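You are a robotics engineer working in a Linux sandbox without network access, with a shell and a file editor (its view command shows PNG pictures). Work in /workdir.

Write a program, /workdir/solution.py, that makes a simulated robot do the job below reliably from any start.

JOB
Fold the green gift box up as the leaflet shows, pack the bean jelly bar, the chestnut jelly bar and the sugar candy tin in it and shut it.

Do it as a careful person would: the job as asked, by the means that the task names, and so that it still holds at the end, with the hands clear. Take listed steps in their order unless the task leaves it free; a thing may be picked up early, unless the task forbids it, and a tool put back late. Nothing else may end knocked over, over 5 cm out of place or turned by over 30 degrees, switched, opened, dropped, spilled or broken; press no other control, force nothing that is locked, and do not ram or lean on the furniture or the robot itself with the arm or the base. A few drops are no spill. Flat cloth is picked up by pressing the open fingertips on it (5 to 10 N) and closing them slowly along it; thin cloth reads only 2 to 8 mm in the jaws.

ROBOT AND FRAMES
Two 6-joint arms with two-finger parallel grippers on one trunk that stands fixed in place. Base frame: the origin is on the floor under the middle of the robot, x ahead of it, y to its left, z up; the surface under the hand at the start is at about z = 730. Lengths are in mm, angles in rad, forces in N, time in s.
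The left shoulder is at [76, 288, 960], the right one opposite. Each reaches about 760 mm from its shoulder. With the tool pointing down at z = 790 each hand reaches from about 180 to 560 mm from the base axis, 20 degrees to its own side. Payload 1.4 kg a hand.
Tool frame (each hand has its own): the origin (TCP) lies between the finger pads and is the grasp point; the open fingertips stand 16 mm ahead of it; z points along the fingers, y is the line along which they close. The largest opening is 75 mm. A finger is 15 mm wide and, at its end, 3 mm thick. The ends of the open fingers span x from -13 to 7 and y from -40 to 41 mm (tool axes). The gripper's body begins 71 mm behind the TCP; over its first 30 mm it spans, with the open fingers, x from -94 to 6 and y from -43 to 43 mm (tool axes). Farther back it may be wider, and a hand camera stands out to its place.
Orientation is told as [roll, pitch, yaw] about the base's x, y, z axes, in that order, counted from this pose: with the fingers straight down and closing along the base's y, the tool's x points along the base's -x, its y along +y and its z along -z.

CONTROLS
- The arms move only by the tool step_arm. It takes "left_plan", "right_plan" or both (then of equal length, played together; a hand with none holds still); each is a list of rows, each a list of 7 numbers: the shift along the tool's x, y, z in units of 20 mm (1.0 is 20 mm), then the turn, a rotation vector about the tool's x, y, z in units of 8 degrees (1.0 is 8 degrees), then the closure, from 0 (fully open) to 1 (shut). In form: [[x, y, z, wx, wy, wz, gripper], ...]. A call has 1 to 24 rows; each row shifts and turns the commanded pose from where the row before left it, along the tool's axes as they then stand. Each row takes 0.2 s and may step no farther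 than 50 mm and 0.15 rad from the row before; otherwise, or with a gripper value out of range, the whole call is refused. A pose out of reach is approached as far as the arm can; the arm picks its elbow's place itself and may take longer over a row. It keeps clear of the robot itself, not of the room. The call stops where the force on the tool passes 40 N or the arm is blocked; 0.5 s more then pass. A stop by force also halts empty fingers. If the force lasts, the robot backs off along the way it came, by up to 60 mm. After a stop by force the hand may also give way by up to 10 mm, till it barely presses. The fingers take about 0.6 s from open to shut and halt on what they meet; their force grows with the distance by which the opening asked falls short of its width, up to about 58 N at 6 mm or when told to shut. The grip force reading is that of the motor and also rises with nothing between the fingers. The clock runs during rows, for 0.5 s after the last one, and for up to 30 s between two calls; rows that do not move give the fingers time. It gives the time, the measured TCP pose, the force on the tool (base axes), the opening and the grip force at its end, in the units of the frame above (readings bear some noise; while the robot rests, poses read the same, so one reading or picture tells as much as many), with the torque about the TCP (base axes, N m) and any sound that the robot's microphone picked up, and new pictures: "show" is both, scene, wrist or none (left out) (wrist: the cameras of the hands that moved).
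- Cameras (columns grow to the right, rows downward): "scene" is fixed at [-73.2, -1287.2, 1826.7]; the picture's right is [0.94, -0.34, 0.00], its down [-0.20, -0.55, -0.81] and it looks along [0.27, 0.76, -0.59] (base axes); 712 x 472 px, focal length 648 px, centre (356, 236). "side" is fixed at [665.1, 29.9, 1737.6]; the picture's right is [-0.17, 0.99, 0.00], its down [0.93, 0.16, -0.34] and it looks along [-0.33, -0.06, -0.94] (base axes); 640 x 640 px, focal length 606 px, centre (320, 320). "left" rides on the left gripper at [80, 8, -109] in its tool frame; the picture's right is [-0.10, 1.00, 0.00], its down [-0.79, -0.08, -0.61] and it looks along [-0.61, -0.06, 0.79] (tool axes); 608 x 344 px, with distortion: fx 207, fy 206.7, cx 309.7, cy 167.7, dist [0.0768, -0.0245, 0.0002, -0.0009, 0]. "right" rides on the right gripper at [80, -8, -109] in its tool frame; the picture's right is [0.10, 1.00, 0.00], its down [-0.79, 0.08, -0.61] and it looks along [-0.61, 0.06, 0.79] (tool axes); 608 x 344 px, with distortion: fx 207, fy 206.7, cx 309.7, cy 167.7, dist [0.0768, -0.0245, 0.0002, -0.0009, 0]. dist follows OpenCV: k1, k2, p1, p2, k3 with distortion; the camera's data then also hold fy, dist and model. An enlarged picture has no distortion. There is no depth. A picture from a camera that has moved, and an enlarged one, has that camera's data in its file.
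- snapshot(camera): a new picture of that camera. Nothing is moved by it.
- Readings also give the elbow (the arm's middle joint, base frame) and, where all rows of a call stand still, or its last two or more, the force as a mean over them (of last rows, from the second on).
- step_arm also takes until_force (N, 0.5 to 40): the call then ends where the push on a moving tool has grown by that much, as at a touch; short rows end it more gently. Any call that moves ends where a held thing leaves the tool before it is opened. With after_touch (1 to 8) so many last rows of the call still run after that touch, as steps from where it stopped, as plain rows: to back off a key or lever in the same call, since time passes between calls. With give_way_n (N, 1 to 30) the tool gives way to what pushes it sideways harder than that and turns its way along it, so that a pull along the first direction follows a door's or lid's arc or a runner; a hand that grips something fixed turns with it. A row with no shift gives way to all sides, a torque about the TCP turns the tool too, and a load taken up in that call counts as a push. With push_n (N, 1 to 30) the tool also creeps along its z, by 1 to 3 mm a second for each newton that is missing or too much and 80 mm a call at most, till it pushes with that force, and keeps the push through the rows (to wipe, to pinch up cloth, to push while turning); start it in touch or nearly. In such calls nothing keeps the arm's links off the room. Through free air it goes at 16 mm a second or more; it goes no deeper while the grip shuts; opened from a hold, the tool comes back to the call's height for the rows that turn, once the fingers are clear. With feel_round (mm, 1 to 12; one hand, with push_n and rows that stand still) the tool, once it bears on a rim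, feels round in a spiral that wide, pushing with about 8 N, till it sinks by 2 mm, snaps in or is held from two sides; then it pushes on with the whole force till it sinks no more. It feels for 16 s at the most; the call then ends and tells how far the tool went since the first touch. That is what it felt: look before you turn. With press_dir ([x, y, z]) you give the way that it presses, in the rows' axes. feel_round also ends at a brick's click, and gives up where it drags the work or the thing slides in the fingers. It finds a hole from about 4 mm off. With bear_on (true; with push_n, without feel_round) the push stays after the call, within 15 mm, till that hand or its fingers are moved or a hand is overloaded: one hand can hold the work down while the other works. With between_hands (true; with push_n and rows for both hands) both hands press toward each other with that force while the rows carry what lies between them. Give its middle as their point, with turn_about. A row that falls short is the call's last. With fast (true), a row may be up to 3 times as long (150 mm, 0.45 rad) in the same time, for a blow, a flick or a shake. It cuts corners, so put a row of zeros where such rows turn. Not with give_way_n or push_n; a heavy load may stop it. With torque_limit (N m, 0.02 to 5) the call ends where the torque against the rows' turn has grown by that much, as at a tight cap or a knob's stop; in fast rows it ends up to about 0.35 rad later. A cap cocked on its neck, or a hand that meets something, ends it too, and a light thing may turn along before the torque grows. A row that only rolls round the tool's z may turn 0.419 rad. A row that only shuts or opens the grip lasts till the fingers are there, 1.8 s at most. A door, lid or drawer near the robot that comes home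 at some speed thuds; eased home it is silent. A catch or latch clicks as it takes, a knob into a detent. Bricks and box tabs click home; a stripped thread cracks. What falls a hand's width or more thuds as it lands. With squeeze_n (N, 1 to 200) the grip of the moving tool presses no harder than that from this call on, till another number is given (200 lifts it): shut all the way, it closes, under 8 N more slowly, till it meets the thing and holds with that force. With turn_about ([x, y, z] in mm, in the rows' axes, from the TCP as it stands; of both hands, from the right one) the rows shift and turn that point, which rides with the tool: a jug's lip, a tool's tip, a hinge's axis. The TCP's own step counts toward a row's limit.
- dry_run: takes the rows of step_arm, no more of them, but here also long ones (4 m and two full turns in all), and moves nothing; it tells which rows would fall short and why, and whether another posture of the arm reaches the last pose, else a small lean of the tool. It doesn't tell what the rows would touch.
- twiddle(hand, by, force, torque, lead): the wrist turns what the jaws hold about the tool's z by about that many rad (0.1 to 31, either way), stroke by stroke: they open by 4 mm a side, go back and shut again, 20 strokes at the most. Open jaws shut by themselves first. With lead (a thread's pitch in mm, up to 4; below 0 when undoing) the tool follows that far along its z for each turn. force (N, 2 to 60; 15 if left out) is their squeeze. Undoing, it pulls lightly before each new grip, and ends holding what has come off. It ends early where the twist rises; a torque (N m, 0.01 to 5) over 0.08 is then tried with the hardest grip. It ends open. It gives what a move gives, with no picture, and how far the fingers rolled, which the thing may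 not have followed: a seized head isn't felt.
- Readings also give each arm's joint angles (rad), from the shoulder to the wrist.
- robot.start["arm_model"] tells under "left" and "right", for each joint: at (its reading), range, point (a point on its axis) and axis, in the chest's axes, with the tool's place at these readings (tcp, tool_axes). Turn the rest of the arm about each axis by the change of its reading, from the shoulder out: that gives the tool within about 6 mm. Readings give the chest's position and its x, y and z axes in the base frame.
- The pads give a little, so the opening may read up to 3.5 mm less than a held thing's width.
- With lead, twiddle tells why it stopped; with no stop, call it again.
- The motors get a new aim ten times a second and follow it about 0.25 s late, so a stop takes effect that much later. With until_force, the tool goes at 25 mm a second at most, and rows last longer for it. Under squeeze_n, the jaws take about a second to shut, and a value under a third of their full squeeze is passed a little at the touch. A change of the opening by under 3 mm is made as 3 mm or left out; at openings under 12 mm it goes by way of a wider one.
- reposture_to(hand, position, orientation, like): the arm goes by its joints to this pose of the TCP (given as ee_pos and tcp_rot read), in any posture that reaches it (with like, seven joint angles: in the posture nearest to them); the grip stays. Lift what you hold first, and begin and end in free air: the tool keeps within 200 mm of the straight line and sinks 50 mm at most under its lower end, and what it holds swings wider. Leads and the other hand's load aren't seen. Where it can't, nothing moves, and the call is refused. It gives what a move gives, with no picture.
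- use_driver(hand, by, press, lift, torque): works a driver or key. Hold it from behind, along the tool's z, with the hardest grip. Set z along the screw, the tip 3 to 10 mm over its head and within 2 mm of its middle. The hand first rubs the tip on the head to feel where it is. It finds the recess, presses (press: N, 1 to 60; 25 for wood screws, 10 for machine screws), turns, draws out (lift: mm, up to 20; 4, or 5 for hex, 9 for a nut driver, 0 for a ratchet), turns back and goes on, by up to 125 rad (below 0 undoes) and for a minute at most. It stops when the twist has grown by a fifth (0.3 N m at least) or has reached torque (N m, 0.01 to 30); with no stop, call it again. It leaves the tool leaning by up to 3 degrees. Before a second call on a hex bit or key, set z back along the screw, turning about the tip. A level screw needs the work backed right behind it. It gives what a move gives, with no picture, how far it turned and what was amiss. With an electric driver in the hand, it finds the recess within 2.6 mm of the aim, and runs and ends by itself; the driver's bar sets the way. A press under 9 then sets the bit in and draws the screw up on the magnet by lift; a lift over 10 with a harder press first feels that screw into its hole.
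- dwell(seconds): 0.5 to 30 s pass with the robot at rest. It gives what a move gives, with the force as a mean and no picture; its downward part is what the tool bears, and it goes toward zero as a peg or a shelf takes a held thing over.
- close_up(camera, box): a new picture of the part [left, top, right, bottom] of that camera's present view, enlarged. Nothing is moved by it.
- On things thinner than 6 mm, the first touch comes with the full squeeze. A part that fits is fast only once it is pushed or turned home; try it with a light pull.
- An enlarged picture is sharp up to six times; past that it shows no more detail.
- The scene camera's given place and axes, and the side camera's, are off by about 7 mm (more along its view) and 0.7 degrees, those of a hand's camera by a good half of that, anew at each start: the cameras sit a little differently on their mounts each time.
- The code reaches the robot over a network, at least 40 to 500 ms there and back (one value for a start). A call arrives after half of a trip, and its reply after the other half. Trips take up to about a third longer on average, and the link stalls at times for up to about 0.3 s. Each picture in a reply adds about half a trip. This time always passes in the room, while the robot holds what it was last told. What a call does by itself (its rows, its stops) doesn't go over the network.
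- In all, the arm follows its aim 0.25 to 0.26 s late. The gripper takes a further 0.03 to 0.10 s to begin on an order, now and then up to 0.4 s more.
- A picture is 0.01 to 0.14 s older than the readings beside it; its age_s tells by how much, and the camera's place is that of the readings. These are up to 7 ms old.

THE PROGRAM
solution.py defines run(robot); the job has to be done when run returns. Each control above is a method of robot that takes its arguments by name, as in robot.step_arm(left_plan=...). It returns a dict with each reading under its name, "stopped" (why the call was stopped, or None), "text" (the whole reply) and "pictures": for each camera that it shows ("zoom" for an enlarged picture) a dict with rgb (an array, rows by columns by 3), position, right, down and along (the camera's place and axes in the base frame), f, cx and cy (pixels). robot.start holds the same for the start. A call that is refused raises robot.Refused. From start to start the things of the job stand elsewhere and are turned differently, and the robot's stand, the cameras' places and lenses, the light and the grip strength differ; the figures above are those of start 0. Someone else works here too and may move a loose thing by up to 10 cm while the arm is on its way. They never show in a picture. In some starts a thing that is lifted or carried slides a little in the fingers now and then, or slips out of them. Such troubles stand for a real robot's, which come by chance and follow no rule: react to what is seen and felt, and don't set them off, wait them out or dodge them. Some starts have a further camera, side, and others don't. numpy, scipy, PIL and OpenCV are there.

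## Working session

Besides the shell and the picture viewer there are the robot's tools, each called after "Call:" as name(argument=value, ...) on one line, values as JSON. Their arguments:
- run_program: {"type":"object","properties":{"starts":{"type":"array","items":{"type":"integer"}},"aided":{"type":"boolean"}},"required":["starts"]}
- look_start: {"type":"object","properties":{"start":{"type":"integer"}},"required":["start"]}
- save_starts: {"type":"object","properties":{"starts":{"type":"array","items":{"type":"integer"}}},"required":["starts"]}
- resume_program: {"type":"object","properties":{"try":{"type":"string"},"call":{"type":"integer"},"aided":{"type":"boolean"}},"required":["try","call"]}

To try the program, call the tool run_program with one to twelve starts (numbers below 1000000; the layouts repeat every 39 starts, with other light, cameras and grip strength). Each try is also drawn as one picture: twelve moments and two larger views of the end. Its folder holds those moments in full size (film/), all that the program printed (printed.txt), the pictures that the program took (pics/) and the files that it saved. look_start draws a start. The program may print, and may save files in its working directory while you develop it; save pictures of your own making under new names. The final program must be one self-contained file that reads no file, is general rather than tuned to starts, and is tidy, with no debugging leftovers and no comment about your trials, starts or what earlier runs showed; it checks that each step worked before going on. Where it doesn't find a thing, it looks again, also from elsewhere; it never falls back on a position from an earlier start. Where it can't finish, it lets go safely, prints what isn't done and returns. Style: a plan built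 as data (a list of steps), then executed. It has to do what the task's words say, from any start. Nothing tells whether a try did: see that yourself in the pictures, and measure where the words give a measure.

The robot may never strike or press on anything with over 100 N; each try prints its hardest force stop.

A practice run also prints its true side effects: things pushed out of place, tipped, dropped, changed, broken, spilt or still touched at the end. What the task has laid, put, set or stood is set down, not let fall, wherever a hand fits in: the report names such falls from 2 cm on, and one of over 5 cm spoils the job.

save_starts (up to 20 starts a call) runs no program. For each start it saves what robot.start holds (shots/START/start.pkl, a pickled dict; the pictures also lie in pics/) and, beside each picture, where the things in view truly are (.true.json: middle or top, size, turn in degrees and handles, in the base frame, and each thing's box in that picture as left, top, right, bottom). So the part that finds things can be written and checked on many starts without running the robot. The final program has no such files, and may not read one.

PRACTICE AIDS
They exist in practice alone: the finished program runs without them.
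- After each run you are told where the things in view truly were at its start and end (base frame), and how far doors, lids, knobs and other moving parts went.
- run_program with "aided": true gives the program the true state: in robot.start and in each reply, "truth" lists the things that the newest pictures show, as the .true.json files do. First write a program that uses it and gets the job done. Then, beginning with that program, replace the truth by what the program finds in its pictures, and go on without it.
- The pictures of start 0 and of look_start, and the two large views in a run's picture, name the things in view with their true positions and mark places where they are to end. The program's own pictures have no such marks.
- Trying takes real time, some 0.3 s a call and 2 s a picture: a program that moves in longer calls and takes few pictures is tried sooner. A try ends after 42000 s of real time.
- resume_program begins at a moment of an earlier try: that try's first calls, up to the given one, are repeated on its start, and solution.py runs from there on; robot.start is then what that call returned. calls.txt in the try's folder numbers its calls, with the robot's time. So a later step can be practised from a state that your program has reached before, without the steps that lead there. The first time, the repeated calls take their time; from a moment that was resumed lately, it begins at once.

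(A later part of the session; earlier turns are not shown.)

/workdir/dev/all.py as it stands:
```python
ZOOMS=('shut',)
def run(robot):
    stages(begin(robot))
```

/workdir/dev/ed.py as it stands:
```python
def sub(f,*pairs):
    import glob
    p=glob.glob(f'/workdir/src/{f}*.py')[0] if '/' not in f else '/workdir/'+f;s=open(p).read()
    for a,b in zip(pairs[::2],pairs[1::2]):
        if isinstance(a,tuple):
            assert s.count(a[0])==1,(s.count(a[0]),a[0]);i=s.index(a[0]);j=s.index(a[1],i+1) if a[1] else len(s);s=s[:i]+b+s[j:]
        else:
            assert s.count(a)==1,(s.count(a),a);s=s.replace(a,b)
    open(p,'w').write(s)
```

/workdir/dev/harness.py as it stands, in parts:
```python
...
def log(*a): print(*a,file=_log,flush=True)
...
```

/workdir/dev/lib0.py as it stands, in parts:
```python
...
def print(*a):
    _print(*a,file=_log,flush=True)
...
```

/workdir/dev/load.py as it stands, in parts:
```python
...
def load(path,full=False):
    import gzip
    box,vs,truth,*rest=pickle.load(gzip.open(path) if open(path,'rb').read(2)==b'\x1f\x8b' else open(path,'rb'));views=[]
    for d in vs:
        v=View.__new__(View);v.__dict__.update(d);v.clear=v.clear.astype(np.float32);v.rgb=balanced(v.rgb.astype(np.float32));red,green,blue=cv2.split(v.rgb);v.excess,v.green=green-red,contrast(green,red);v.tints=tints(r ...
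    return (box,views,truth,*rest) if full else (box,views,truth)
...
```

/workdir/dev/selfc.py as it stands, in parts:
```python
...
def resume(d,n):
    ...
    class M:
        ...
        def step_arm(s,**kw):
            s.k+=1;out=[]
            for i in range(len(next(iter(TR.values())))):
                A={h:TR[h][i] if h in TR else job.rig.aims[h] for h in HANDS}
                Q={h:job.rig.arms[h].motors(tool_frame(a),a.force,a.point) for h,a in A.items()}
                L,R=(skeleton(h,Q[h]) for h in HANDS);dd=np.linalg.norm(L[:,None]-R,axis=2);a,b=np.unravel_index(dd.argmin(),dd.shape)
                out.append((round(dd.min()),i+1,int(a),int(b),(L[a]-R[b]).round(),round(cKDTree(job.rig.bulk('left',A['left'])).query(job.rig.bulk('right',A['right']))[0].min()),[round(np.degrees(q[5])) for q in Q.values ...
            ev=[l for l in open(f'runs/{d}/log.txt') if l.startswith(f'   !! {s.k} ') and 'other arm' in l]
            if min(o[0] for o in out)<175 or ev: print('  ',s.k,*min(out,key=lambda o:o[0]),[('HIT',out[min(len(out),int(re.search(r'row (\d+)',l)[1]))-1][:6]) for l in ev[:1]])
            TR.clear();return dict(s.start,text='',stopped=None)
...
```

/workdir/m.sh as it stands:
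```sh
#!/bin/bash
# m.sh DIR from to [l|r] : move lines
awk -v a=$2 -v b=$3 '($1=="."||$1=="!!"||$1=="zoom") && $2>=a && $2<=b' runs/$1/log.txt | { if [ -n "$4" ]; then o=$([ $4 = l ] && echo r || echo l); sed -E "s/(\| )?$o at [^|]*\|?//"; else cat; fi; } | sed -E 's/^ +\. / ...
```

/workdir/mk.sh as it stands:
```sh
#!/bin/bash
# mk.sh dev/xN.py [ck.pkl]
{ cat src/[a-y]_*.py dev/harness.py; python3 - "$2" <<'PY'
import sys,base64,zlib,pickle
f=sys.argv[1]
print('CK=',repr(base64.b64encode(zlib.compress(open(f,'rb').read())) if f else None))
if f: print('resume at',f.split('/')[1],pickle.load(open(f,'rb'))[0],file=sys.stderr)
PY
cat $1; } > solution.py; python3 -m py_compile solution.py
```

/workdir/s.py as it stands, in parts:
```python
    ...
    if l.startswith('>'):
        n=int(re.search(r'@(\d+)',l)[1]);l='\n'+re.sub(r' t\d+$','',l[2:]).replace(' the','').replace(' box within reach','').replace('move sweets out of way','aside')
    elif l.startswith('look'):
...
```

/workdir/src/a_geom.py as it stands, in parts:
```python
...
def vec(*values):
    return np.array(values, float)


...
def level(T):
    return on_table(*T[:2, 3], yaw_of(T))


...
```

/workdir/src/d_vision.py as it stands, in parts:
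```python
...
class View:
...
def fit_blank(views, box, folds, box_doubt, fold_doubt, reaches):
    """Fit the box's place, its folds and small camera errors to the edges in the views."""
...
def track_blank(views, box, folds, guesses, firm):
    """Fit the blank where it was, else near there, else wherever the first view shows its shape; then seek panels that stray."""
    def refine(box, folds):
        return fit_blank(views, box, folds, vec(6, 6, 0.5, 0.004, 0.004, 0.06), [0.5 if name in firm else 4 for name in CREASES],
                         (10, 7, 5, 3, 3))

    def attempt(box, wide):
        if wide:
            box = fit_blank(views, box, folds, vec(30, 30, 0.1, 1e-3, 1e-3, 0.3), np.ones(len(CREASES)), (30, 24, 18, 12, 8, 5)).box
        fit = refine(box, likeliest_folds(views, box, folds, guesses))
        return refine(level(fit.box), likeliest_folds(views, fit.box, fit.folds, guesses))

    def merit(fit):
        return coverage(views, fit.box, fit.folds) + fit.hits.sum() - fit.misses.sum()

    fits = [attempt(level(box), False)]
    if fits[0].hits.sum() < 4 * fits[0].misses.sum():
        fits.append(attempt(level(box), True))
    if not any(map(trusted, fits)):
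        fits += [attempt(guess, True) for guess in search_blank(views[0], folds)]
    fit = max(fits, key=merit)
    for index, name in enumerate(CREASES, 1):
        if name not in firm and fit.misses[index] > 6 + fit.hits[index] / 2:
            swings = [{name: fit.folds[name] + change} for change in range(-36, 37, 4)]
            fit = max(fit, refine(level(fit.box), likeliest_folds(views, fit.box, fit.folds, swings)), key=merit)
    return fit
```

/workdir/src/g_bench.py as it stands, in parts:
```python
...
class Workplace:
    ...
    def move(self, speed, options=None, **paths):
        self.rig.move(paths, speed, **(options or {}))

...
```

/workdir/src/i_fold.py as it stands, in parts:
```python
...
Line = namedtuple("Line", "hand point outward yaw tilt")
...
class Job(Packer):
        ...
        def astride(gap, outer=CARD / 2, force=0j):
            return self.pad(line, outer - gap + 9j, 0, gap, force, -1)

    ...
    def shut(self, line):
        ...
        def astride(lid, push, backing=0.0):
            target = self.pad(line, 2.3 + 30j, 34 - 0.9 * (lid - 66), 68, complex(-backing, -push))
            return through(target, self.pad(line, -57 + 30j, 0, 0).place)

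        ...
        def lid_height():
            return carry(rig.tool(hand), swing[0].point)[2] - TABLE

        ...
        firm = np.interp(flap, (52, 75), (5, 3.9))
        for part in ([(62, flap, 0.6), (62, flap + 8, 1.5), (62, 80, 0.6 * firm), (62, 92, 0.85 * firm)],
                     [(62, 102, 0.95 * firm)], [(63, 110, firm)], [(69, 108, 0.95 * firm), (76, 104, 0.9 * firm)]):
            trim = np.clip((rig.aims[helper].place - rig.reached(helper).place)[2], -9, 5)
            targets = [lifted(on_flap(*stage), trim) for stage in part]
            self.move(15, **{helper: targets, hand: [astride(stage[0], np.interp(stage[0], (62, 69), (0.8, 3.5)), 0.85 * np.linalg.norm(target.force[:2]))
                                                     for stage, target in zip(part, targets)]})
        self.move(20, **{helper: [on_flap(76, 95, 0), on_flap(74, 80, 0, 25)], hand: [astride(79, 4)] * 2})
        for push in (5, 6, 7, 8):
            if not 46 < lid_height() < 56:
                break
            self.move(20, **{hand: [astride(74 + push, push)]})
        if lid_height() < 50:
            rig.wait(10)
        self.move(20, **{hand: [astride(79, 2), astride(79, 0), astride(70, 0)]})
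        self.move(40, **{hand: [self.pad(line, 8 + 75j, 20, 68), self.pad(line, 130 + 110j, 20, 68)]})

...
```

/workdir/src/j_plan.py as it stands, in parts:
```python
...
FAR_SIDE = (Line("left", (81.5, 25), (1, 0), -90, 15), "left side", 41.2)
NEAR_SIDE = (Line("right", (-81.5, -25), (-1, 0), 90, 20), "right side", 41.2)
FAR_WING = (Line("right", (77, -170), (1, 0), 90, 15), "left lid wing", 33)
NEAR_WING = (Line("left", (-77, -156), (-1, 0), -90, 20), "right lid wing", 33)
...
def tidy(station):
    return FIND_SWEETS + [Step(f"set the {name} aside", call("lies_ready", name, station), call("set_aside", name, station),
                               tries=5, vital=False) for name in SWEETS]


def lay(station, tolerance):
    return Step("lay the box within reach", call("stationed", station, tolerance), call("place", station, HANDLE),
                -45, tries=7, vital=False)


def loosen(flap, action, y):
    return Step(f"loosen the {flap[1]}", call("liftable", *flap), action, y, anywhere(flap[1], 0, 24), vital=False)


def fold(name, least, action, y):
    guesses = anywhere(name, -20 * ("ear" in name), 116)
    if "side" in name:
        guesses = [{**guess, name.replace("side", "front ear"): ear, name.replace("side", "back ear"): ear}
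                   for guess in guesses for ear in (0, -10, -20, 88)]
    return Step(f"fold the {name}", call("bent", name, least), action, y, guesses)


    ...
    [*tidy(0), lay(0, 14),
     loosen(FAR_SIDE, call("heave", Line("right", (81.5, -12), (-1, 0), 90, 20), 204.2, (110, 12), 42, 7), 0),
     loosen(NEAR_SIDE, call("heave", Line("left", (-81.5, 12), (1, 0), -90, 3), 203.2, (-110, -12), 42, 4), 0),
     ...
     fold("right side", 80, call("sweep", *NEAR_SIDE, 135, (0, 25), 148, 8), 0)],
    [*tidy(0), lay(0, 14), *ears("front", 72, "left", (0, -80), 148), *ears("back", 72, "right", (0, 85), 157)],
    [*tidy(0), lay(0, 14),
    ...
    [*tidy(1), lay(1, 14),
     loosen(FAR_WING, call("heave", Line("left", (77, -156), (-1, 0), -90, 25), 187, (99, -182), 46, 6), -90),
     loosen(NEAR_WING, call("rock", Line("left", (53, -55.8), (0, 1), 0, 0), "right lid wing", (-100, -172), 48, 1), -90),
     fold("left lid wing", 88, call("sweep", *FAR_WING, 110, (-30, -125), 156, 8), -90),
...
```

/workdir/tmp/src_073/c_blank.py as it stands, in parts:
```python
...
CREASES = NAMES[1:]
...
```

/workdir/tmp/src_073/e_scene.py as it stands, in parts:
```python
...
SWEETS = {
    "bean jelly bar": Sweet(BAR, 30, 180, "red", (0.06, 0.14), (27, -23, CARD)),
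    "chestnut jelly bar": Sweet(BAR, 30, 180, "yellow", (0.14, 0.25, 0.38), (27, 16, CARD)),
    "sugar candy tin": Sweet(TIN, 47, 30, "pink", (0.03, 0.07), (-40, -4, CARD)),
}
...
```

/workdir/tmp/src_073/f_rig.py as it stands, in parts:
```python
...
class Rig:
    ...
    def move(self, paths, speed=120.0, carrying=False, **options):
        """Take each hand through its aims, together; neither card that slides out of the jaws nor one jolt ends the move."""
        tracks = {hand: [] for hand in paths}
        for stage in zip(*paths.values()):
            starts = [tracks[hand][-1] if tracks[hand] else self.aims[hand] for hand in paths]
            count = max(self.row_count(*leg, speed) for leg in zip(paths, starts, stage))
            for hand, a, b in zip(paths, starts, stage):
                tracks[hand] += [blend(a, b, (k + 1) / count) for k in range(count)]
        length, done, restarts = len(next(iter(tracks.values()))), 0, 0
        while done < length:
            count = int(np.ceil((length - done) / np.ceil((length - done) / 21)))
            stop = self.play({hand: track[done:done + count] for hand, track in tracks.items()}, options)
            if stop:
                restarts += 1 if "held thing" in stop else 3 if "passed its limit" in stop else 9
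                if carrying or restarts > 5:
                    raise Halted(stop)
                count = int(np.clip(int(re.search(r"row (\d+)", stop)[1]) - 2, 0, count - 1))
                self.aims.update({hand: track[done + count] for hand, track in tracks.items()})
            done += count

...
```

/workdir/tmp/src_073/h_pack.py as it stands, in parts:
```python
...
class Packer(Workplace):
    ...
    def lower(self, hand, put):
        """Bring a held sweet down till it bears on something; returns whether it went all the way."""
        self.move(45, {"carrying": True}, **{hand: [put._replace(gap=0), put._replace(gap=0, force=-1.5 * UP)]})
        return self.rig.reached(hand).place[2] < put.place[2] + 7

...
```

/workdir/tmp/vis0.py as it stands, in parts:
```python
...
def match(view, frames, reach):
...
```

```bash
cd /workdir; ./s.py 074_start16 80 320 | cut -c1-150;  ./m.sh 074_start16 85 125 | cut -c1-150; echo 073; ./m.sh 073_start16 90 99 | cut -c1-150
```

```text
074_start16 
lay @80 |88 554/10 [368 -39] -69 LW-4(0)
lay @88 |96 564/10 [373 -39] -74
loosen left side @96 |105 581/12 [375 -38] -74 LS9 LW-4
loosen right side @105 dry ['1 ', '1 '] dry ['8, 9 '] dry ['8, 9 '] dry ['7, 8, 9, 10 '] dry ['1 ', '1 '] dry ['8, 9 '] |115 585/13 [377 -37] -75 LS5
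loosen left side @115 dry ['8, 9 '] dry ['8, 9, 10 '] |125 581/16 [378 -36] -74 LS9 LW-4(1)
loosen right side @125 dry ['1 ', '1 '] dry ['8, 9 '] dry ['8, 9 '] dry ['7, 8, 9, 10 '] dry ['1 ', '1 '] |134 593/14 [380 -35] -75 LW-4
loosen left side @134 dry ['8 '] dry ['8, 9, 10 '] |144 584/11 [380 -35] -75 LW-4(2)
loosen right side @144 dry ['1 ', '1 '] dry ['8, 9 '] dry ['8, 9 '] dry ['1 ', '1 '] dry ['7, 8, 9, 10 '] dry ['8, 9 '] |153 588/17 [381 -34] -75
loosen right side @153 dry ['1 ', '1 '] dry ['8, 9 '] dry ['8, 9 '] !! 155 right hand row 8 (row 8: the arm would meet the robot's body; short by 10 m
loosen left side @163 dry ['8, 9 '] dry ['8, 9, 10 '] |173 591/13 [382 -32] -75 LS9
fold left side @173 dry ['5, 6 ', '5 '] |183 593/13 [383 -32] -75 LS17 LW-5
fold left side @183 |203 558/30 [383 -32] -75 LS82
fold right side @203 dry ['5 ', '5 '] dry ['5 '] dry ['5 '] dry ['5 ', '5 '] dry ['5 ', '5 '] dry ['5 ', '5, 6 '] dry ['5 '] dry ['5, 6 '] |212 549/27
fold right side @212 dry ['5 ', '5 '] dry ['5 '] dry ['5 '] dry ['5 ', '5 '] dry ['5 ', '5 '] dry ['5 ', '5 '] dry ['5 ', '5, 6 '] dry ['5 '] |221 553
fold right side @221 dry ['5 ', '5 '] dry ['5 '] dry ['5 '] dry ['5 ', '5 '] dry ['5 ', '5 '] dry ['5 '] dry ['5 ', '5, 6 '] dry ['5, 6 '] |230 552/26
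fold right side @230 dry ['5 ', '5 '] dry ['5 ', '5 '] dry ['5 ', '5 '] dry ['5 ', '5 '] dry ['5 ', '5 '] dry ['5, 6 ', '5 '] dry ['5 ', '5 '] dry ['5
85 l at [-114 61 12] aim [-112 63 12] f[0 0 0] F[3 3 -3] g0 | r at [80 -72 12] aim [78 -73 12] f[0 0 0] F[1 -1 0] g0
90 l at [-139 -4 2] aim [-130 0 3] f[0 0 -5] F[0 1 7] g0 | r at [113 -65 2] aim [110 -60 3] f[0 0 -5] F[0 0 7] g0
91 l at [-140 10 1] aim [-128 20 3] f[0 2 -5] F[-4 -6 6] g0 | r at [108 -69 3] aim [103 -68 3] f[-1 -2 -5] F[3 1 5] g0
92 l at [-138 20 2] aim [-125 27 3] f[0 2 -5] F[-3 -3 7] g0 | r at [105 -73 3] aim [101 -73 3] f[-1 -2 -5] F[3 3 5] g0
93 l at [-130 18 11] aim [-128 20 12] f[0 0 0] F[1 1 0] g0 | r at [104 -67 12] aim [103 -68 12] f[0 0 0] F[0 -1 -2] g0
98 l at [-17 105 -4] aim [-12 110 3] f[0 0 -13] F[0 0 14] g0
99 r at [15 -117 4] aim [12 -123 0] f[0 7 -3] F[1 -9 5] g64 | l at [-15 101 -4] aim [-12 110 3] f[0 -4 -13] F[2 3 13] g0
100 r at [16 -67 134] aim [12 -71 137] f[0 6 -4] F[1 -8 3] g64 | l at [-16 102 -4] aim [-12 110 3] f[0 -3 -13] F[-1 1 12] g0
101 r at [13 -136 52] aim [12 -136 54] f[0 0 0] F[0 1 -1] g63 | l at [-17 106 -3] aim [-12 110 3] f[0 0 -13] F[-1 -2 11] g0
102 l at [-14 107 16] aim [-12 110 17] f[0 0 0] F[-1 -1 -1] g0
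107 r at [15 -118 0] aim [12 -110 3] f[0 0 -18] F[2 -2 23] g0
108 l at [-15 110 0] aim [-12 122 0] f[0 -4 -3] F[3 6 4] g63 | r at [15 -114 1] aim [12 -110 3] f[0 2 -18] F[2 -2 19] g0
110 l at [-18 44 118] aim [-12 70 136] f[0 -4 -2] F[2 0 0] g63 | r at [15 -114 1] aim [12 -110 3] f[0 2 -18] F[1 -2 20] g0
111 l at [-15 132 53] aim [-12 135 54] f[0 0 0] F[-1 -1 0] g63 | r at [15 -118 0] aim [12 -110 3] f[0 0 -18] F[2 1 19] g0
112 r at [12 -108 18] aim [12 -110 17] f[0 0 0] F[1 -1 -1] g0
117 l at [-16 108 -4] aim [-12 110 3] f[0 0 -13] F[1 1 14] g0
118 r at [17 -117 4] aim [12 -123 0] f[0 7 -3] F[2 -9 7] g64 | l at [-15 104 -4] aim [-12 110 3] f[0 -4 -13] F[-3 0 13] g0
119 r at [17 -66 133] aim [12 -71 137] f[0 6 -4] F[1 -8 3] g64 | l at [-15 105 -3] aim [-12 110 3] f[0 -3 -13] F[2 4 13] g0
120 r at [13 -136 54] aim [12 -136 54] f[0 0 0] F[0 1 -1] g63 | l at [-16 108 -3] aim [-12 110 3] f[0 0 -13] F[1 1 12] g0
121 l at [-13 108 17] aim [-12 110 17] f[0 0 0] F[3 3 -1] g0
073
92 r at [14 -118 1] aim [12 -110 3] f[0 0 -18] F[1 -1 22] g0
93 l at [-11 119 -2] aim [-12 122 0] f[0 -4 -3] F[-2 3 2] g63 | r at [15 -115 2] aim [12 -110 3] f[0 2 -18] F[-1 -2 18] g0
94 l at [-14 65 131] aim [-12 70 136] f[0 -4 -2] F[2 5 1] g63 | r at [15 -115 2] aim [12 -110 3] f[0 2 -18] F[2 -3 21] g0
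95 l at [-9 138 59] aim [-12 135 54] f[0 0 0] F[-7 -4 2] g63 | r at [15 -118 1] aim [12 -110 3] f[0 0 -18] F[2 -2 23] g0
96 r at [11 -109 18] aim [12 -110 17] f[0 0 0] F[1 0 -1] g0
```

```bash
cd /workdir; cat > r.py <<'E'
#!/usr/bin/env python3
# r.py DIR...: only repeats, halts and odd things
import re,sys
for d in sys.argv[1:]:
    L=open(f'runs/{d}/log.txt').read().splitlines();out=[];prev=None
    for l in L:
        if l.startswith('>'):
            t,n=re.match(r'> (.*) @(\d+)',l).groups();t=t.replace('the ','').replace(' box within reach','').replace(' jelly bar','').replace('sugar candy ','').replace(' aside','').replace('lid wing','wing').replace('left ','L').replace('right ','R').replace('front ','F').replace('back ','B')
            if t==prev: out[-1][1]+=1
            else: out.append([t,1,n,[]])
            prev=t
        elif 'HALT' in l or 'FAILED' in l or 'Error' in l or 'refused' in l or 'UNSEEN' in l or ('!!' in l and 'click' not in l and 'held thing' not in l): out[-1][3].append(re.sub(r'\s+',' ',l)[:90])
        elif l.startswith('  look'):
            h,m=map(int,re.search(r'(\d+)/(\d+)',l).groups())
            if h<max(150,1.6*m): out[-1][3].append('weak'+l.split()[1])
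    print(d,'; '.join(f"{t}{'x%d'%k if k>1 else ''}@{n} {' '.join(x)}".strip() for t,k,n,x in out if k>1 or x or t.startswith(('press','seat','shut'))),[l for l in L if l.startswith('END')])
E
chmod +x r.py; ./r.py 074_start{4,0,1} 073_start{9,16,10,2,5,4} 072_start{3,11}; for d in 074_start{4,0,1}; do n=$(./s.py $d | grep -m1 "^shut" | grep -oE "@[0-9]+" | head -1 | tr -d @); echo "== $d $n"; ./m.sh $d $n $((n+60)) | sed -E 's/ (LFE|RFE|LBE|RBE|LS|RS|LW|RW|FW|WT|IW)[0-9]+//g; s/ \(\[.*\), [-0-9.]+, 0\)//; s/\(\[[^)]*\)//' | awk 'NR>=5' | tr '\n' ' ' | sed -E 's/ +zoom [0-9]+//g; s/ g[0-9]+//g; s/ F\[[^]]*\]//g; s/ f\[[^]]*\]//g; s/ aim \[2 0 30\]//g; s/(FLAP[0-9]+|BW[0-9]+|LID[0-9]+) ([0-9]{3} )/\1\n\2/g'; echo; done
```

```text
074_start4 set tinx2@47; layx2@71; loosen Rsidex2@97  !! 99 left hand out of reach, approached as far as the arm can: row 12 (row 12: the arm w  !! 99 right hand out of reach, approached as far as the arm can: row 12 (row 12: the arm   !! 99 stopped in row 13 (left hand): the arm was blocked (arm near the other arm); the co  HALT 99 stopped in row 13 (left hand): the arm was blocked (arm near the other arm); the   !! 108 right hand out of reach, approached as far as the arm can: row 9 (row 9: the arm w  !! 111 right hand out of reach, approached as far as the arm can: row 11 (row 11: the arm; loosen Rsidex2@125; fold Rsidex2@166; shut box@447 ['END @477 t1396']
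074_start0 set tinx2@46; layx4@68; fold Rsidex3@146; fold Rwingx2@337; shut box@461 ['END @491 t1344']
074_start1 set chestnut@26  HALT 29 the chestnut jelly bar is not where it was; set tinx2@46; layx4@67; fold Rsidex2@142; fold Lwingx2@297; fold Rwingx4@323; shut box@470 ['END @500 t1290']
073_start9 set beanx2@26; set tinx2@47; layx3@68; fold Rsidex2@135; lay@357 weak367; fold Bwall@370 weak386; pack bean@389 weak404; pack tin@423 weak439; shut box@442 ['END @469 t1252']
073_start16 set tinx2@36; layx3@57; fold Rsidex2@119; shut box@408 ['END @435 t1144']
073_start10 set bean@26  HALT 29 the bean jelly bar is not where it was; set tinx2@84; layx6@105; fold Lsidex2@162; roll Fwall in@288  !! 294 stopped in row 20 (left hand): the force on the tool passed its limit at 40 N (the; shut box@464 ['END @491 t1214']
073_start2 set tinx2@36; layx3@57; loosen Rside@90  !! 92 right hand out of reach, approached as far as the arm can: row 8 (row 8: the arm wo; fold Rsidex2@125; loosen Fwall@203  !! 205 left hand out of reach, approached as far as the arm can: row 7 (row 7: the arm wo; fold Rwingx2@300; shut box@432 ['END @459 t1156']
073_start5 set tinx2@40; layx3@62; fold Lsidex2@95; shut box@403 ['END @430 t1095']
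073_start4 set tinx2@46; layx2@70; loosen Rsidex4@96  !! 98 right hand out of reach, approached as far as the arm can: row 10 (row 10: the arm; fold Rsidex2@165; fold Rwingx2@332; shut boxx2@453 ['END @505 t1489']
072_start3 set tinx2@46; layx3@67; fold Lsidex2@100; roll Fwall in@224  !! 230 stopped in row 21 (left hand): the force on the tool passed its limit at 40 N (the  !! 255 stopped in row 9 (right hand): the force on the tool passed its limit at 40 N (the; layx2@269; loosen Bwall@330  !! 336 the right forearm leant on something, up to 4 N; pack bean@374 weak382; pack chestnut@390 weak398; shut box@421 ['END @448 t1139']
072_start11 set chestnutx5@36; set tinx2@81; layx4@103; loosen Rside@154  !! 158 left hand out of reach, approached as far as the arm can: row 20 (row 20: the arm; fold Rsidex2@189; loosen Fwall@271  !! 273 left hand out of reach, approached as far as the arm can: row 9 (row 9: the arm wo; pack bean@431 weak439; pack chestnut@447 weak454; shut box@478 ['END @505 t1286']
== 074_start4 447
455 r at [3 2 29] | l at [-60 -3 87] aim [-59 0 88]  LID64 BW91 FLAP67
457 l at [-46 -3 77] aim [-49 0 77] | r at [-2 2 35]  LID62 BW89 FLAP94
459 l at [-42 -3 75] aim [-45 0 74] | r at [-2 2 35]  LID61 BW89 FLAP106
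461 l at [-40 -4 73] aim [-43 0 70] | r at [-2 2 36]  LID61 BW89 FLAP113
463 l at [-45 -2 49] aim [-49 0 45] | r at [-1 1 32]  LID74 BW91 FLAP115
465 l at [-81 0 67] aim [-80 0 66] | r at [5 2 25]  LID88 BW86 FLAP90
467 r at [8 1 16]  LID96 BW87 FLAP83
470 r at [4 0 28]  LID96 BW87 FLAP83
473 r at [190 -1 108] aim [189 0 110]  LID96 FLAP83  LID96 BW87 FLAP83  LID96 BW87 FLAP83 
== 074_start0 461
469 r at [4 1 29] | l at [-60 -2 87] aim [-59 0 90]  BW91 LID65 FLAP61
471 l at [-45 -2 77] aim [-49 0 79] | r at [-1 0 34]  BW89 LID64 FLAP94
473 l at [-43 -1 76] aim [-46 0 76] | r at [-1 -1 34]  BW89 LID64 FLAP103
475 l at [-39 -2 71] aim [-43 0 71] | r at [-1 -1 35]  BW89 LID64 FLAP117
477 l at [-46 -2 46] aim [-49 0 48] | r at [-1 0 32]  BW91 LID76 FLAP116
479 l at [-79 1 65] aim [-80 0 66] | r at [4 1 22]  BW87 LID92 FLAP87
481 r at [5 2 19]  BW87 LID94 FLAP85
484 r at [2 1 30]  BW87 LID95 FLAP85
487 r at [190 -1 111] aim [189 0 110]  LID95 FLAP85  BW87 LID95 FLAP85  BW87 LID95 FLAP85 
== 074_start1 470
478 r at [4 1 28] | l at [-60 -1 90] aim [-60 0 91]  BW91 LID64 FLAP60
480 l at [-45 -1 78] aim [-49 0 77] | r at [-1 1 33]  BW90 LID62 FLAP94
482 l at [-42 -2 75] aim [-45 0 74] | r at [-1 1 34]  BW89 LID62 FLAP105
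484 l at [-40 -1 74] aim [-43 0 71] | r at [0 1 34]  BW89 LID62 FLAP112
486 l at [-45 0 46] aim [-49 0 45] | r at [0 0 31]  BW91 LID75 FLAP114
488 l at [-79 1 67] aim [-80 0 66] | r at [5 1 23]  BW86 LID88 FLAP90
490 r at [9 -1 17]  BW87 LID94 FLAP86
493 r at [3 -2 28]  BW87 LID94 FLAP85
496 r at [189 -1 109] aim [189 0 110]  LID94 FLAP85  BW87 LID94 FLAP85  BW87 LID94 FLAP85 
```

```bash
cd /workdir; ./s.py 074_start1 270 385 | cut -c1-200; ./m.sh 074_start1 323 366 l | cut -c1-90; ./s.py 074_start0 120 190 | sed -E "s/dry \[[^]]*\] //g" | cut -c1-200;  ./m.sh 074_start0 146 170 r | cut -c1-90
```

```text
074_start1 
loosen left lid wing @275 |284 661/88 [415 91] -104 LW7(14)
loosen right lid wing @284 |297 645/115 [418 89] -104 RW8
fold left lid wing @297 |307 653/101 [418 89] -104 LW17(24)
fold left lid wing @307 dry ['9 '] dry ['10, 11 '] |323 647/108 [418 89] -104 LW91
fold right lid wing @323 |333 653/112 [418 89] -104
fold right lid wing @333 |343 661/108 [418 89] -104
fold right lid wing @343 |362 665/101 [418 89] -104 RW15
fold right lid wing @362 |379 700/141 [418 90] -104 LID4(0) LS91 RW98
loosen back wall @379 |392 710/117 [418 89] -104 BW6
326 l at [155 -120 5] aim [156 -116 4] f[0 0 -2] F[0 0 7] g63 
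327 l at [156 -107 13] aim [156 -106 11] f[0 4 1] F[1 -3 -2] g64 
328 l at [164 -79 34] aim [156 -99 21] f[0 3 1] F[0 0 0] g63 
329 l at [158 -119 51] aim [156 -118 48] f[0 0 0] F[0 0 0] g63 
336 l at [154 -121 5] aim [156 -116 3] f[0 0 -2] F[0 -1 4] g63 
337 l at [156 -106 15] aim [156 -106 12] f[0 4 1] F[1 -3 -2] g64 
338 l at [165 -75 38] aim [156 -97 22] f[0 3 1] F[0 -1 1] g63 
339 l at [157 -120 50] aim [156 -118 48] f[0 0 0] F[-2 -1 0] g63 
346 l at [155 -121 5] aim [156 -115 3] f[0 0 -2] F[-1 -2 4] g63 
347 l at [156 -107 13] aim [156 -106 12] f[0 4 1] F[0 -5 -2] g64 
348 l at [156 -105 19] aim [156 -99 21] f[0 3 1] F[0 -5 -4] g64 
349 l at [156 -104 20] aim [156 -97 22] f[0 3 1] F[0 -4 -3] g64 
350 l at [156 -104 21] aim [156 -97 22] f[0 3 1] F[-1 -4 -2] g64 
351 l at [156 -103 22] aim [156 -97 22] f[0 4 1] F[0 -5 -3] g64 
352 l at [156 -103 22] aim [156 -97 22] f[0 4 1] F[-1 -4 -3] g64 
353 l at [155 -103 23] aim [156 -97 22] f[0 4 1] F[0 -6 -2] g64 
354 l at [155 -102 23] aim [156 -97 22] f[0 4 1] F[-1 -6 -2] g64 
355 l at [155 -102 23] aim [156 -97 22] f[0 4 2] F[-2 -6 -1] g64 
356 l at [155 -102 23] aim [156 -97 22] f[0 4 2] F[-1 -6 -1] g64 
357 l at [156 -102 24] aim [156 -97 22] f[0 4 2] F[0 -6 -2] g64 
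358 l at [157 -120 49] aim [156 -118 48] f[0 0 0] F[0 1 -1] g63 
365 l at [156 -118 5] aim [156 -114 3] f[0 0 -2] F[0 0 6] g63 
366 l at [156 -104 16] aim [156 -104 15] f[0 3 1] F[1 -2 -3] g64 
074_start0 
fold left side @121 |146 571/21 [398 79] -74 LS86 LFE-9(-5) LBE-8
fold right side @146 |159 563/30 [399 79] -74
fold right side @159 |169 568/25 [399 79] -74 RS16
fold right side @169 |194 580/112 [399 79] -73 RS87 RFE-14 RBE3(-13)
149 r at [26 -128 7] aim [25 -128 3] f[0 0 -2] F[0 0 6] g63 
150 r at [23 -117 17] aim [25 -117 15] f[0 4 1] F[0 -4 -1] g63 
151 r at [24 -113 26] aim [25 -107 27] f[0 3 1] F[0 -4 -2] g63 
152 r at [24 -112 28] aim [25 -107 27] f[0 3 1] F[0 -5 -1] g63 
153 r at [24 -111 28] aim [25 -107 27] f[0 3 1] F[0 -4 0] g63 
154 r at [24 -111 28] aim [25 -107 27] f[0 3 1] F[0 -5 0] g63 
155 r at [24 -130 56] aim [25 -130 56] f[0 0 0] F[0 0 -1] g63 
162 r at [24 -127 7] aim [25 -127 3] f[0 0 -2] F[0 0 7] g65 
163 r at [22 -111 19] aim [25 -117 16] f[0 4 1] F[-1 -3 -1] g65 
164 r at [23 -106 26] aim [25 -107 27] f[0 3 1] F[0 -3 -3] g65 
165 r at [24 -130 55] aim [25 -130 56] f[0 0 0] F[1 0 -1] g65 
```

```bash
cd /workdir; ./m.sh 074_start1 284 297 | cut -c1-160; python3 - <<'E'
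import gzip,pickle,glob,re
for d in ['074_start0','074_start1','074_start4','073_start9','073_start16','073_start10','073_start2','073_start5','073_start4','072_start3','072_start11']:
    L=open(f'runs/{d}/log.txt').read().splitlines();t=None;o=[]
    for l in L:
        if l.startswith('>'): t=re.match(r'> (\w+) the (.*) @',l).groups()
        elif l.startswith('  look') and t and t[0] in('loosen','fold') and 'ear' not in t[1]:
            n=int(l.split()[1]);tr=pickle.load(gzip.open(f'runs/{d}/v_{n:03d}.pkl'))[2].get('green gift box '+t[1],{}).get('now',-99)
            k={'left side':'LS','right side':'RS','front wall':'FW','back wall':'BW','lid flap':'FLAP','left lid wing':'LW','right lid wing':'RW'}[t[1]];m=re.search(r' '+k+r'(-?\d+)',l)
            o.append(f"{k.lower() if t[0]=='loosen' else k}{m[1] if m else 0}/{tr:.0f}");t=None
    print(d,*o)
import cv2,numpy as np
cv2.imwrite('tmp/a.png',cv2.resize(np.vstack([cv2.imread('runs/074_start0/look_159.jpg'),cv2.imread('runs/074_start1/look_297.jpg')]),None,fx=.75,fy=.75,interpolation=cv2.INTER_AREA))
E
```

```text
286 r at [177 -106 2] aim [172 -100 3] f[0 0 -14] F[-1 0 14] g0
287 l at [57 49 18] aim [56 53 20] f[0 0 0] F[-1 -2 0] g2 | r at [177 -106 2] aim [172 -100 3] f[0 0 -14] F[0 -1 15] g0
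289 l at [57 -3 115] aim [56 -4 111] f[0 0 0] F[0 2 -1] g2 | r at [177 -107 4] aim [172 -100 3] f[0 0 -14] F[2 -1 18] g0
291 l at [57 48 31] aim [56 51 31] f[0 0 0] F[-2 -5 -1] g2 | r at [177 -106 2] aim [172 -100 3] f[0 0 -14] F[0 0 14] g0
293 l at [58 47 73] aim [56 47 71] f[0 0 0] F[-1 -1 -1] g30 | r at [177 -106 2] aim [172 -100 3] f[0 0 -14] F[1 0 14] g0
294 r at [171 -104 19] aim [172 -100 17] f[0 0 0] F[0 0 -1] g0
074_start0 ls10/11 rs9/11 LS86/85 RS10/21 RS16/23 RS87/87 fw12/11 LS87/85 lw13/14 rw10/12 LW101/100 RW16/18 RW100/101 bw5/10 FLAP64/67 BW33/40
074_start1 ls8/11 rs11/11 LS86/84 RS21/22 RS86/86 fw10/10 LS87/85 lw7/14 rw8/6 LW17/24 LW91/91 RW8/7 RW9/8 RW15/13 RW98/99 bw6/10 FLAP62/64 BW36/39
074_start4 ls12/12 rs0/1 rs0/10 rs0/12 rs0/13 LS84/84 RS20/20 RS86/86 fw11/10 LS85/84 lw13/14 rw12/12 LW100/99 RW96/96 bw7/10 FLAP68/69 BW34/40
073_start9 ls8/12 rs7/11 LS84/82 RS15/15 RS86/86 fw9/10 LS84/83 lw13/14 rw12/12 LW96/95 RW93/93 bw6/10 FLAP64/65 BW40/40
073_start16 ls9/12 rs6/11 LS83/82 RS24/21 RS86/85 fw9/10 LS83/82 lw10/14 rw12/13 LW97/96 RW93/92 bw6/10 FLAP59/60 BW37/39
073_start10 ls8/11 LS20/21 LS84/84 RS84/84 fw11/10 LS85/84 lw15/13 LW99/98 RW99/100 bw7/10 FLAP60/61 BW36/39
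073_start2 ls9/11 rs9/11 LS84/83 RS21/22 RS87/86 fw9/10 LS84/84 lw10/14 rw13/13 LW96/95 RW54/54 RW95/95 bw6/10 FLAP69/72 BW39/38
073_start5 ls9/11 LS24/24 LS84/84 RS85/85 fw11/10 LS85/84 lw13/14 LW100/99 RW99/99 bw6/10 FLAP60/62 BW34/37
073_start4 ls13/12 rs5/11 rs5/13 rs5/13 rs4/13 LS84/84 RS17/19 RS85/85 fw11/10 LS85/84 lw13/14 rw9/12 LW92/91 RW19/19 RW98/98 bw7/10 FLAP60/62 BW34/40
072_start3 ls9/11 LS42/23 LS86/85 RS86/85 fw12/11 LS86/86 lw11/13 LW103/101 RW97/97 bw2/4 FLAP76/77 BW35/39
072_start11 ls10/11 rs13/8 LS85/84 RS18/21 RS87/87 fw10/10 LS85/84 lw15/14 rw13/13 LW91/91 RW94/93 bw7/10 FLAP82/82 BW31/39
```

View /workdir/tmp/a.png

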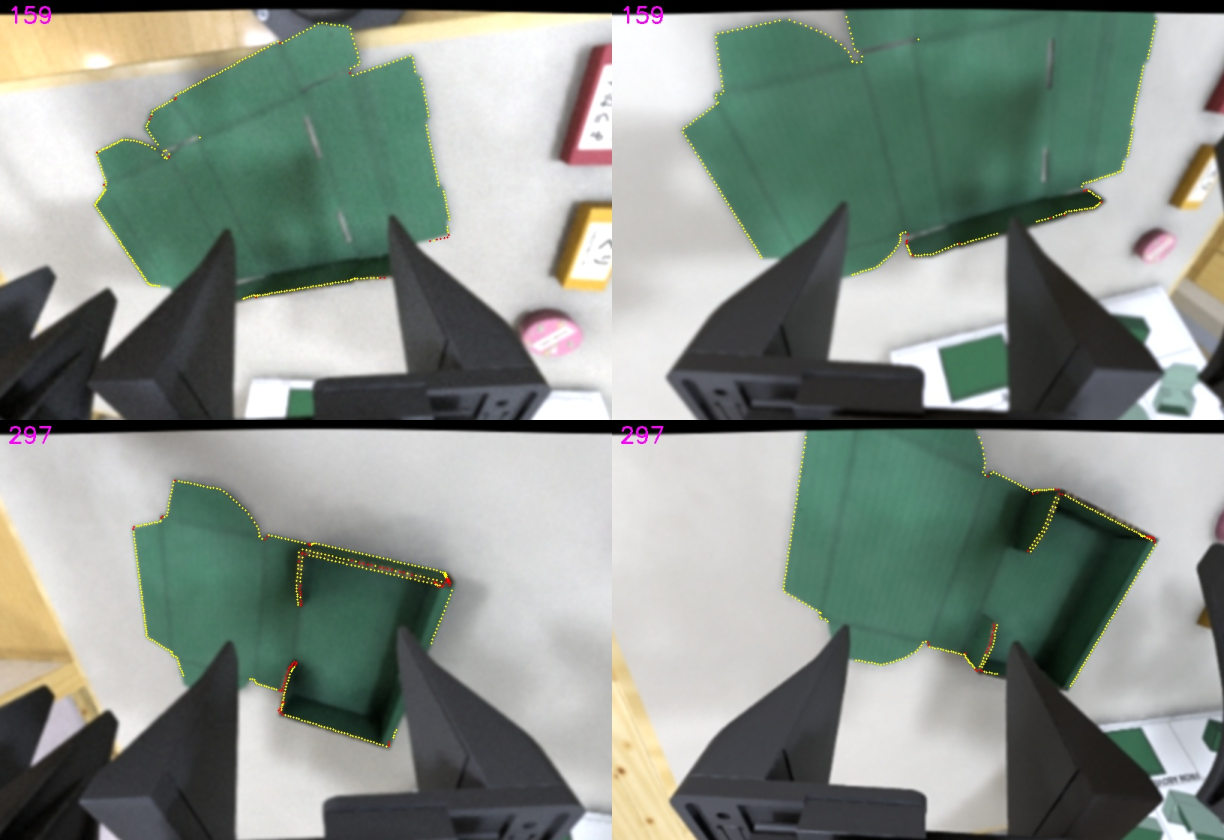

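```bash
cd /workdir; python3 - <<'E'
exec(open('dev/ed.py').read())
sub('d','''        return fit_blank(views, box, folds, vec(6, 6, 0.5, 0.004, 0.004, 0.06), [0.5 if name in firm else 4 for name in CREASES],
                         (10, 7, 5, 3, 3))
''','''        return fit_blank(views, box, folds, vec(6, 6, 0.5, 0.004, 0.004, 0.06), doubts, (10, 7, 5, 3, 3))
''','''    fits = [attempt(level(box), False)]
''','''    doubts = [0.5 if name in firm else 4 if abs(folds[name]) > 5 or guesses and name in guesses[0] else 0.3 for name in CREASES]
    fits = [attempt(level(box), False)]
''')
sub('i','''        for push in (5, 6, 7, 8):
            if not 46 < lid_height() < 56:
                break
            self.move(20, **{hand: [astride(74 + push, push)]})
        if lid_height() < 50:
''','''        for push in (4.5, 5, 6, 7):
            if not 48.5 < lid_height() < 58:
                break
            self.move(20, **{hand: [astride(79, push)]})
        if lid_height() < 52:
''')
sub('j',('     loosen(FAR_SIDE','    [*tidy(0), lay(0, 14), *ears'),'''     loosen(FAR_SIDE, call("heave", Line("right", (81.5, -12), (-1, 0), 90, 20), 204.2, (107, 12), 46, 7), 0),
     fold("left side", 78, call("sweep", *FAR_SIDE, 135, (0, -25), 148, 8), 0),
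     loosen(NEAR_SIDE, call("rock", Line("left", (83, 25), (1, 0), -90, 25), "right side", (-103, -25), 54, 0.9), 0),
     fold("right side", 78, call("sweep", *NEAR_SIDE, 135, (0, 25), 148, 8), 0)],
''','(-100, -172), 48, 1)','(-94, -172), 56, 1)','187, (99, -182), 46, 6)','187, (97, -182), 48, 6)',
'call("bent", name, least), action, y, guesses)','call("bent", name, least), action, y, guesses, 6)')
E
cat dev/mock.py | head -120; ./mk.sh dev/all.py; export OMP_NUM_THREADS=1 OPENBLAS_NUM_THREADS=1; for s in 16 4; do python3 dev/mock.py $s last=6 > tmp/m$s.txt 2>&1 & done; wait; cut -c1-260 tmp/m16.txt tmp/m4.txt
```

```text
# offline kinematic check of the whole plan: mock.py START [first stage] [last] [front=..]
import os,sys,pickle,glob,time
exec(''.join(open(f).read() for f in sorted(glob.glob('/workdir/src/[a-y]_*.py'))))
def skeleton(hand,q):
    p=arm_chain(hand,q)[1];return np.vstack([np.linspace(p[2],p[3],12),np.linspace(p[3],p[4],4)])
np.set_printoptions(precision=0,suppress=True,linewidth=200)
S=int(sys.argv[1]);opt=dict(a.split('=') for a in sys.argv[2:])
box,front,right,leaflet,sweets=pickle.load(open('/workdir/tmp/scenes.pkl','rb'))[S];front=float(opt.get('front',front))
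msg={};ENV=[[],[]]
def worst(k,v,*x):
    if v<msg.get(k,(1e9,))[0]: msg[k]=(round(v),*x)
class Mock:
    class Refused(Exception): pass
    start=pickle.load(open(f'/workdir/shots/{S}/start.pkl','rb'));t=0;g=dict(left=75,right=75);name=None
    def rep(s):
        r=dict(t=s.t,text='t:'+' click'*('roll' in step.title),stopped=None)
        for h in HANDS:
            a=job.rig.aims[h];T=forward(h,job.rig.arms[h].motors(tool_frame(a)))
            r.update({h+'_ee_pos':T[:3,3],h+'_tcp_rot':Rotation.from_matrix(T[:3,:3]@DOWN).as_euler('xyz'),h+'_grip_width':max(a.gap,SWEETS[s.name].width if s.name else 9*('roll' in step.title)),h+'_contact_force':-a.force,h+'_joint angles':[0]*7})
        return r
    def step_arm(s,**kw):
        n=len(kw.get('left_plan') or kw['right_plan']);assert n<=24;s.t+=.2*n+.7;rig=job.rig
        sw=[carry(p,SWEETS[k].shape) for k,p in job.sweets.items() if k!=s.name];tree=cKDTree(np.vstack(sw))
        for t in np.linspace(.1,1,8):
            C={};SK={}
            for h in HANDS:
                a=TR[h][min(len(TR[h])-1,int(t*len(TR[h])))] if h+'_plan' in kw else rig.aims[h]
                T=tool_frame(a);P=carry(T,hand_cloud(round(a.gap)));q=rig.arms[h].motors(T,a.force,a.point)
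                if rig.room(h,a)<-1: worst(h[0]+'q',rig.room(h,a),np.degrees(q),a.place)
                z=P[hand_cloud(round(a.gap))[:,2]<-30][:,2].min()-730
                if z<10: worst(h[0]+'table',z)
                C[h]=rig.bulk(h,a);SK[h]=skeleton(h,q)
                if (d:=leaflet_gap(leaflet,np.vstack([P,C[h]])))<15: worst(h[0]+'leaf',d)
                if (d:=tree.query(P)[0].min())<(3 if s.name else 10): worst(h[0]+'sweet',d)
                if s.name:
                    B=blank_cloud(job.box,job.folds);B=B[B[:,2]>738]
                    if len(B) and (d:=cKDTree(B).query(P)[0].min())<5: worst(h[0]+'card',d,a.place)
                elif k>1 and 'lay' not in step.title: ENV[k>5].append(carry(inverse(job.box),np.vstack([P,C[h]])))
            if (d:=cKDTree(SK['left']).query(SK['right'])[0].min())<150: worst('skel',d)
            if (d:=cKDTree(C['left']).query(C['right'],distance_upper_bound=15)[0].min())<10: worst('hands',d)
        return s.rep()
    def dry_run(s,**kw): assert len(kw['left_plan'])==len(kw['right_plan'])<=24;return dict(text='')
    def dwell(s,seconds): s.t+=seconds;return s.rep()
    def reposture_to(s,**kw): return s.rep()
TR={};_rows=Rig.rows
def rows(self,hand,targets): TR[hand]=targets;return _rows(self,hand,targets)
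Rig.rows=rows
_eased=Rig.eased
def eased(self,h,a):
    b=_eased(self,h,a);d=np.degrees(np.linalg.norm(rotvec(a.axes.T@b.axes)))
    if d>6 and a.place[2]<790 and not m.name: worst(h[0]+'eased',-d,np.degrees(self.arms[h].motors(tool_frame(a))),carry(tool_frame(a),HAND_RIM)[:,0].min().round())
    return b
Rig.eased=eased
def _look(self,hands,guesses=()):
    t=step.title;n=t.split('the ')[-1]
    if t.startswith('loosen'): self.folds[n]=6 if n=='back wall' else 13
    if t.startswith('fold'): self.folds[n]={'lid flap':65,'back wall':38}.get(n,95 if 'wing' in n else 85 if 'back ear' in n and k<5 else 87);self.folds['lid']=6*(n=='back wall')
    if t.startswith('shut'): self.folds.update(CLOSED[0])
    if t.startswith('roll'): self.folds.update(ROLLED[0])
Job.look=_look
_fe=Packer.fetch;_re=Packer.release;_ap=Packer.approach;KEEP={}
def approach(self,hand,name,*a): KEEP.update(self.sweets);return _ap(self,hand,name,*a)
def fetch(self,hand,name,g):
    m.name=name;p=_fe(self,hand,name,g);E=lambda a:np.degrees(Rotation.from_matrix(a.axes@DOWN).as_euler('XYZ'))
    msg['mv']=(hand[0],self.sweets[name][:2,3],round(wrap(yaw_of(self.sweets[name]),180)),E(g.take),round(g.take.gap),'>',g.put.place-(0,0,734.5),E(g.put),round(g.put.gap),'h',round(max(v.place[2] for v in p)-734.5));return p
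def release(self,*a): _re(self,*a);m.name=None
def notice(self,*a):
    for n,p in KEEP.items(): self.sweets.setdefault(n,p)
Packer.approach,Packer.fetch,Packer.release,Packer.notice=approach,fetch,release,notice;Rig.view=lambda *a:0
m=Mock();job=Job(m);step=PLAN[0][0];k=0
job.box,job.front,job.right,job.leaflet,job.sweets,job.in_sight=box,front,right,leaflet,sweets,True
job.stations=[job.settled(s) for s in STATIONS];job.park(*HANDS)
print('==',S,'front',front,'stations',[p[:2,3] for p in job.stations])
_take=take
def take(job,st):
    global step
    step=st;msg.clear();t=time.process_time();_take(job,st)
    if msg or 'v' in opt: print(f'{st.title[:22]:22} t{m.t:.0f} cpu{time.process_time()-t:.0f}',str(msg).replace('array','').replace("'",'').replace('.','').replace(', ',' ').replace('  ',' ').replace(',)',')').replace('([','[').replace('])',']'))
for k,stage in enumerate(PLAN):
    if k>int(opt.get('last',99)): break
    f=complete(job,stage)
    if f: print('FAILED',f.title);break
print('t',round(m.t));pickle.dump([np.vstack(e) for e in ENV if e],open(f'/workdir/tmp/env{S}.pkl','wb'))
== 16 front 158.0 stations [array([386., -54.]), array([418.,  92.]), array([398.,  70.])]
set the bean jelly bar t23 cpu2 {mv: (l [241 302] -31 [ 15 24 -34] 54 > [290 305  0] [-0 28 0] 46 h 14)}
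set the sugar candy ti t45 cpu1 {mv: (r [ 350 -218] 16 [ -0  0 -14] 71 > [426  0  3] [-0 0 0] 63 h 15)}
set the sugar candy ti t73 cpu1 {lleaf: (12) mv: (l [428  0] 0 [-0 0 0] 71 > [394 296  0] [-0 0 0] 63 h 15)}
fold the right front e t294 cpu1 {leased: (-10 [-53 29 125 21  5 111] npfloat64(1700))}
fold the left back ear t326 cpu1 {reased: (-10 [23 86 14 84 -3 -9] npfloat64(4240))}
t 621
== 4 front 186.0 stations [array([386.,  76.]), array([418.,  92.]), array([418.,  92.])]
set the bean jelly bar t26 cpu2 {mv: (l [290 17] -63 [ -0  0 -63] 54 > [294 321  0] [-0 0 0] 46 h 13)}
set the chestnut jelly t46 cpu2 {mv: (l [407 241] -51 [ -0  0 -51] 54 > [406 353  0] [-0 0 0] 46 h 13)}
set the sugar candy ti t70 cpu1 {mv: (r [ 265 -148] 42 [-0 0 72] 71 > [286 -24  0] [-0 0 0] 63 h 15)}
set the sugar candy ti t98 cpu1 {mv: (l [288 -24] 0 [-0 0 0] 71 > [302 392  0] [-0 0 0] 63 h 31)}
fold the left back ear t355 cpu1 {reased: (-25 [ 34 86 14 84 -3 -20] npfloat64(4240))}
roll the front wall in t486 cpu2 {hands: (7)}
t 650
```

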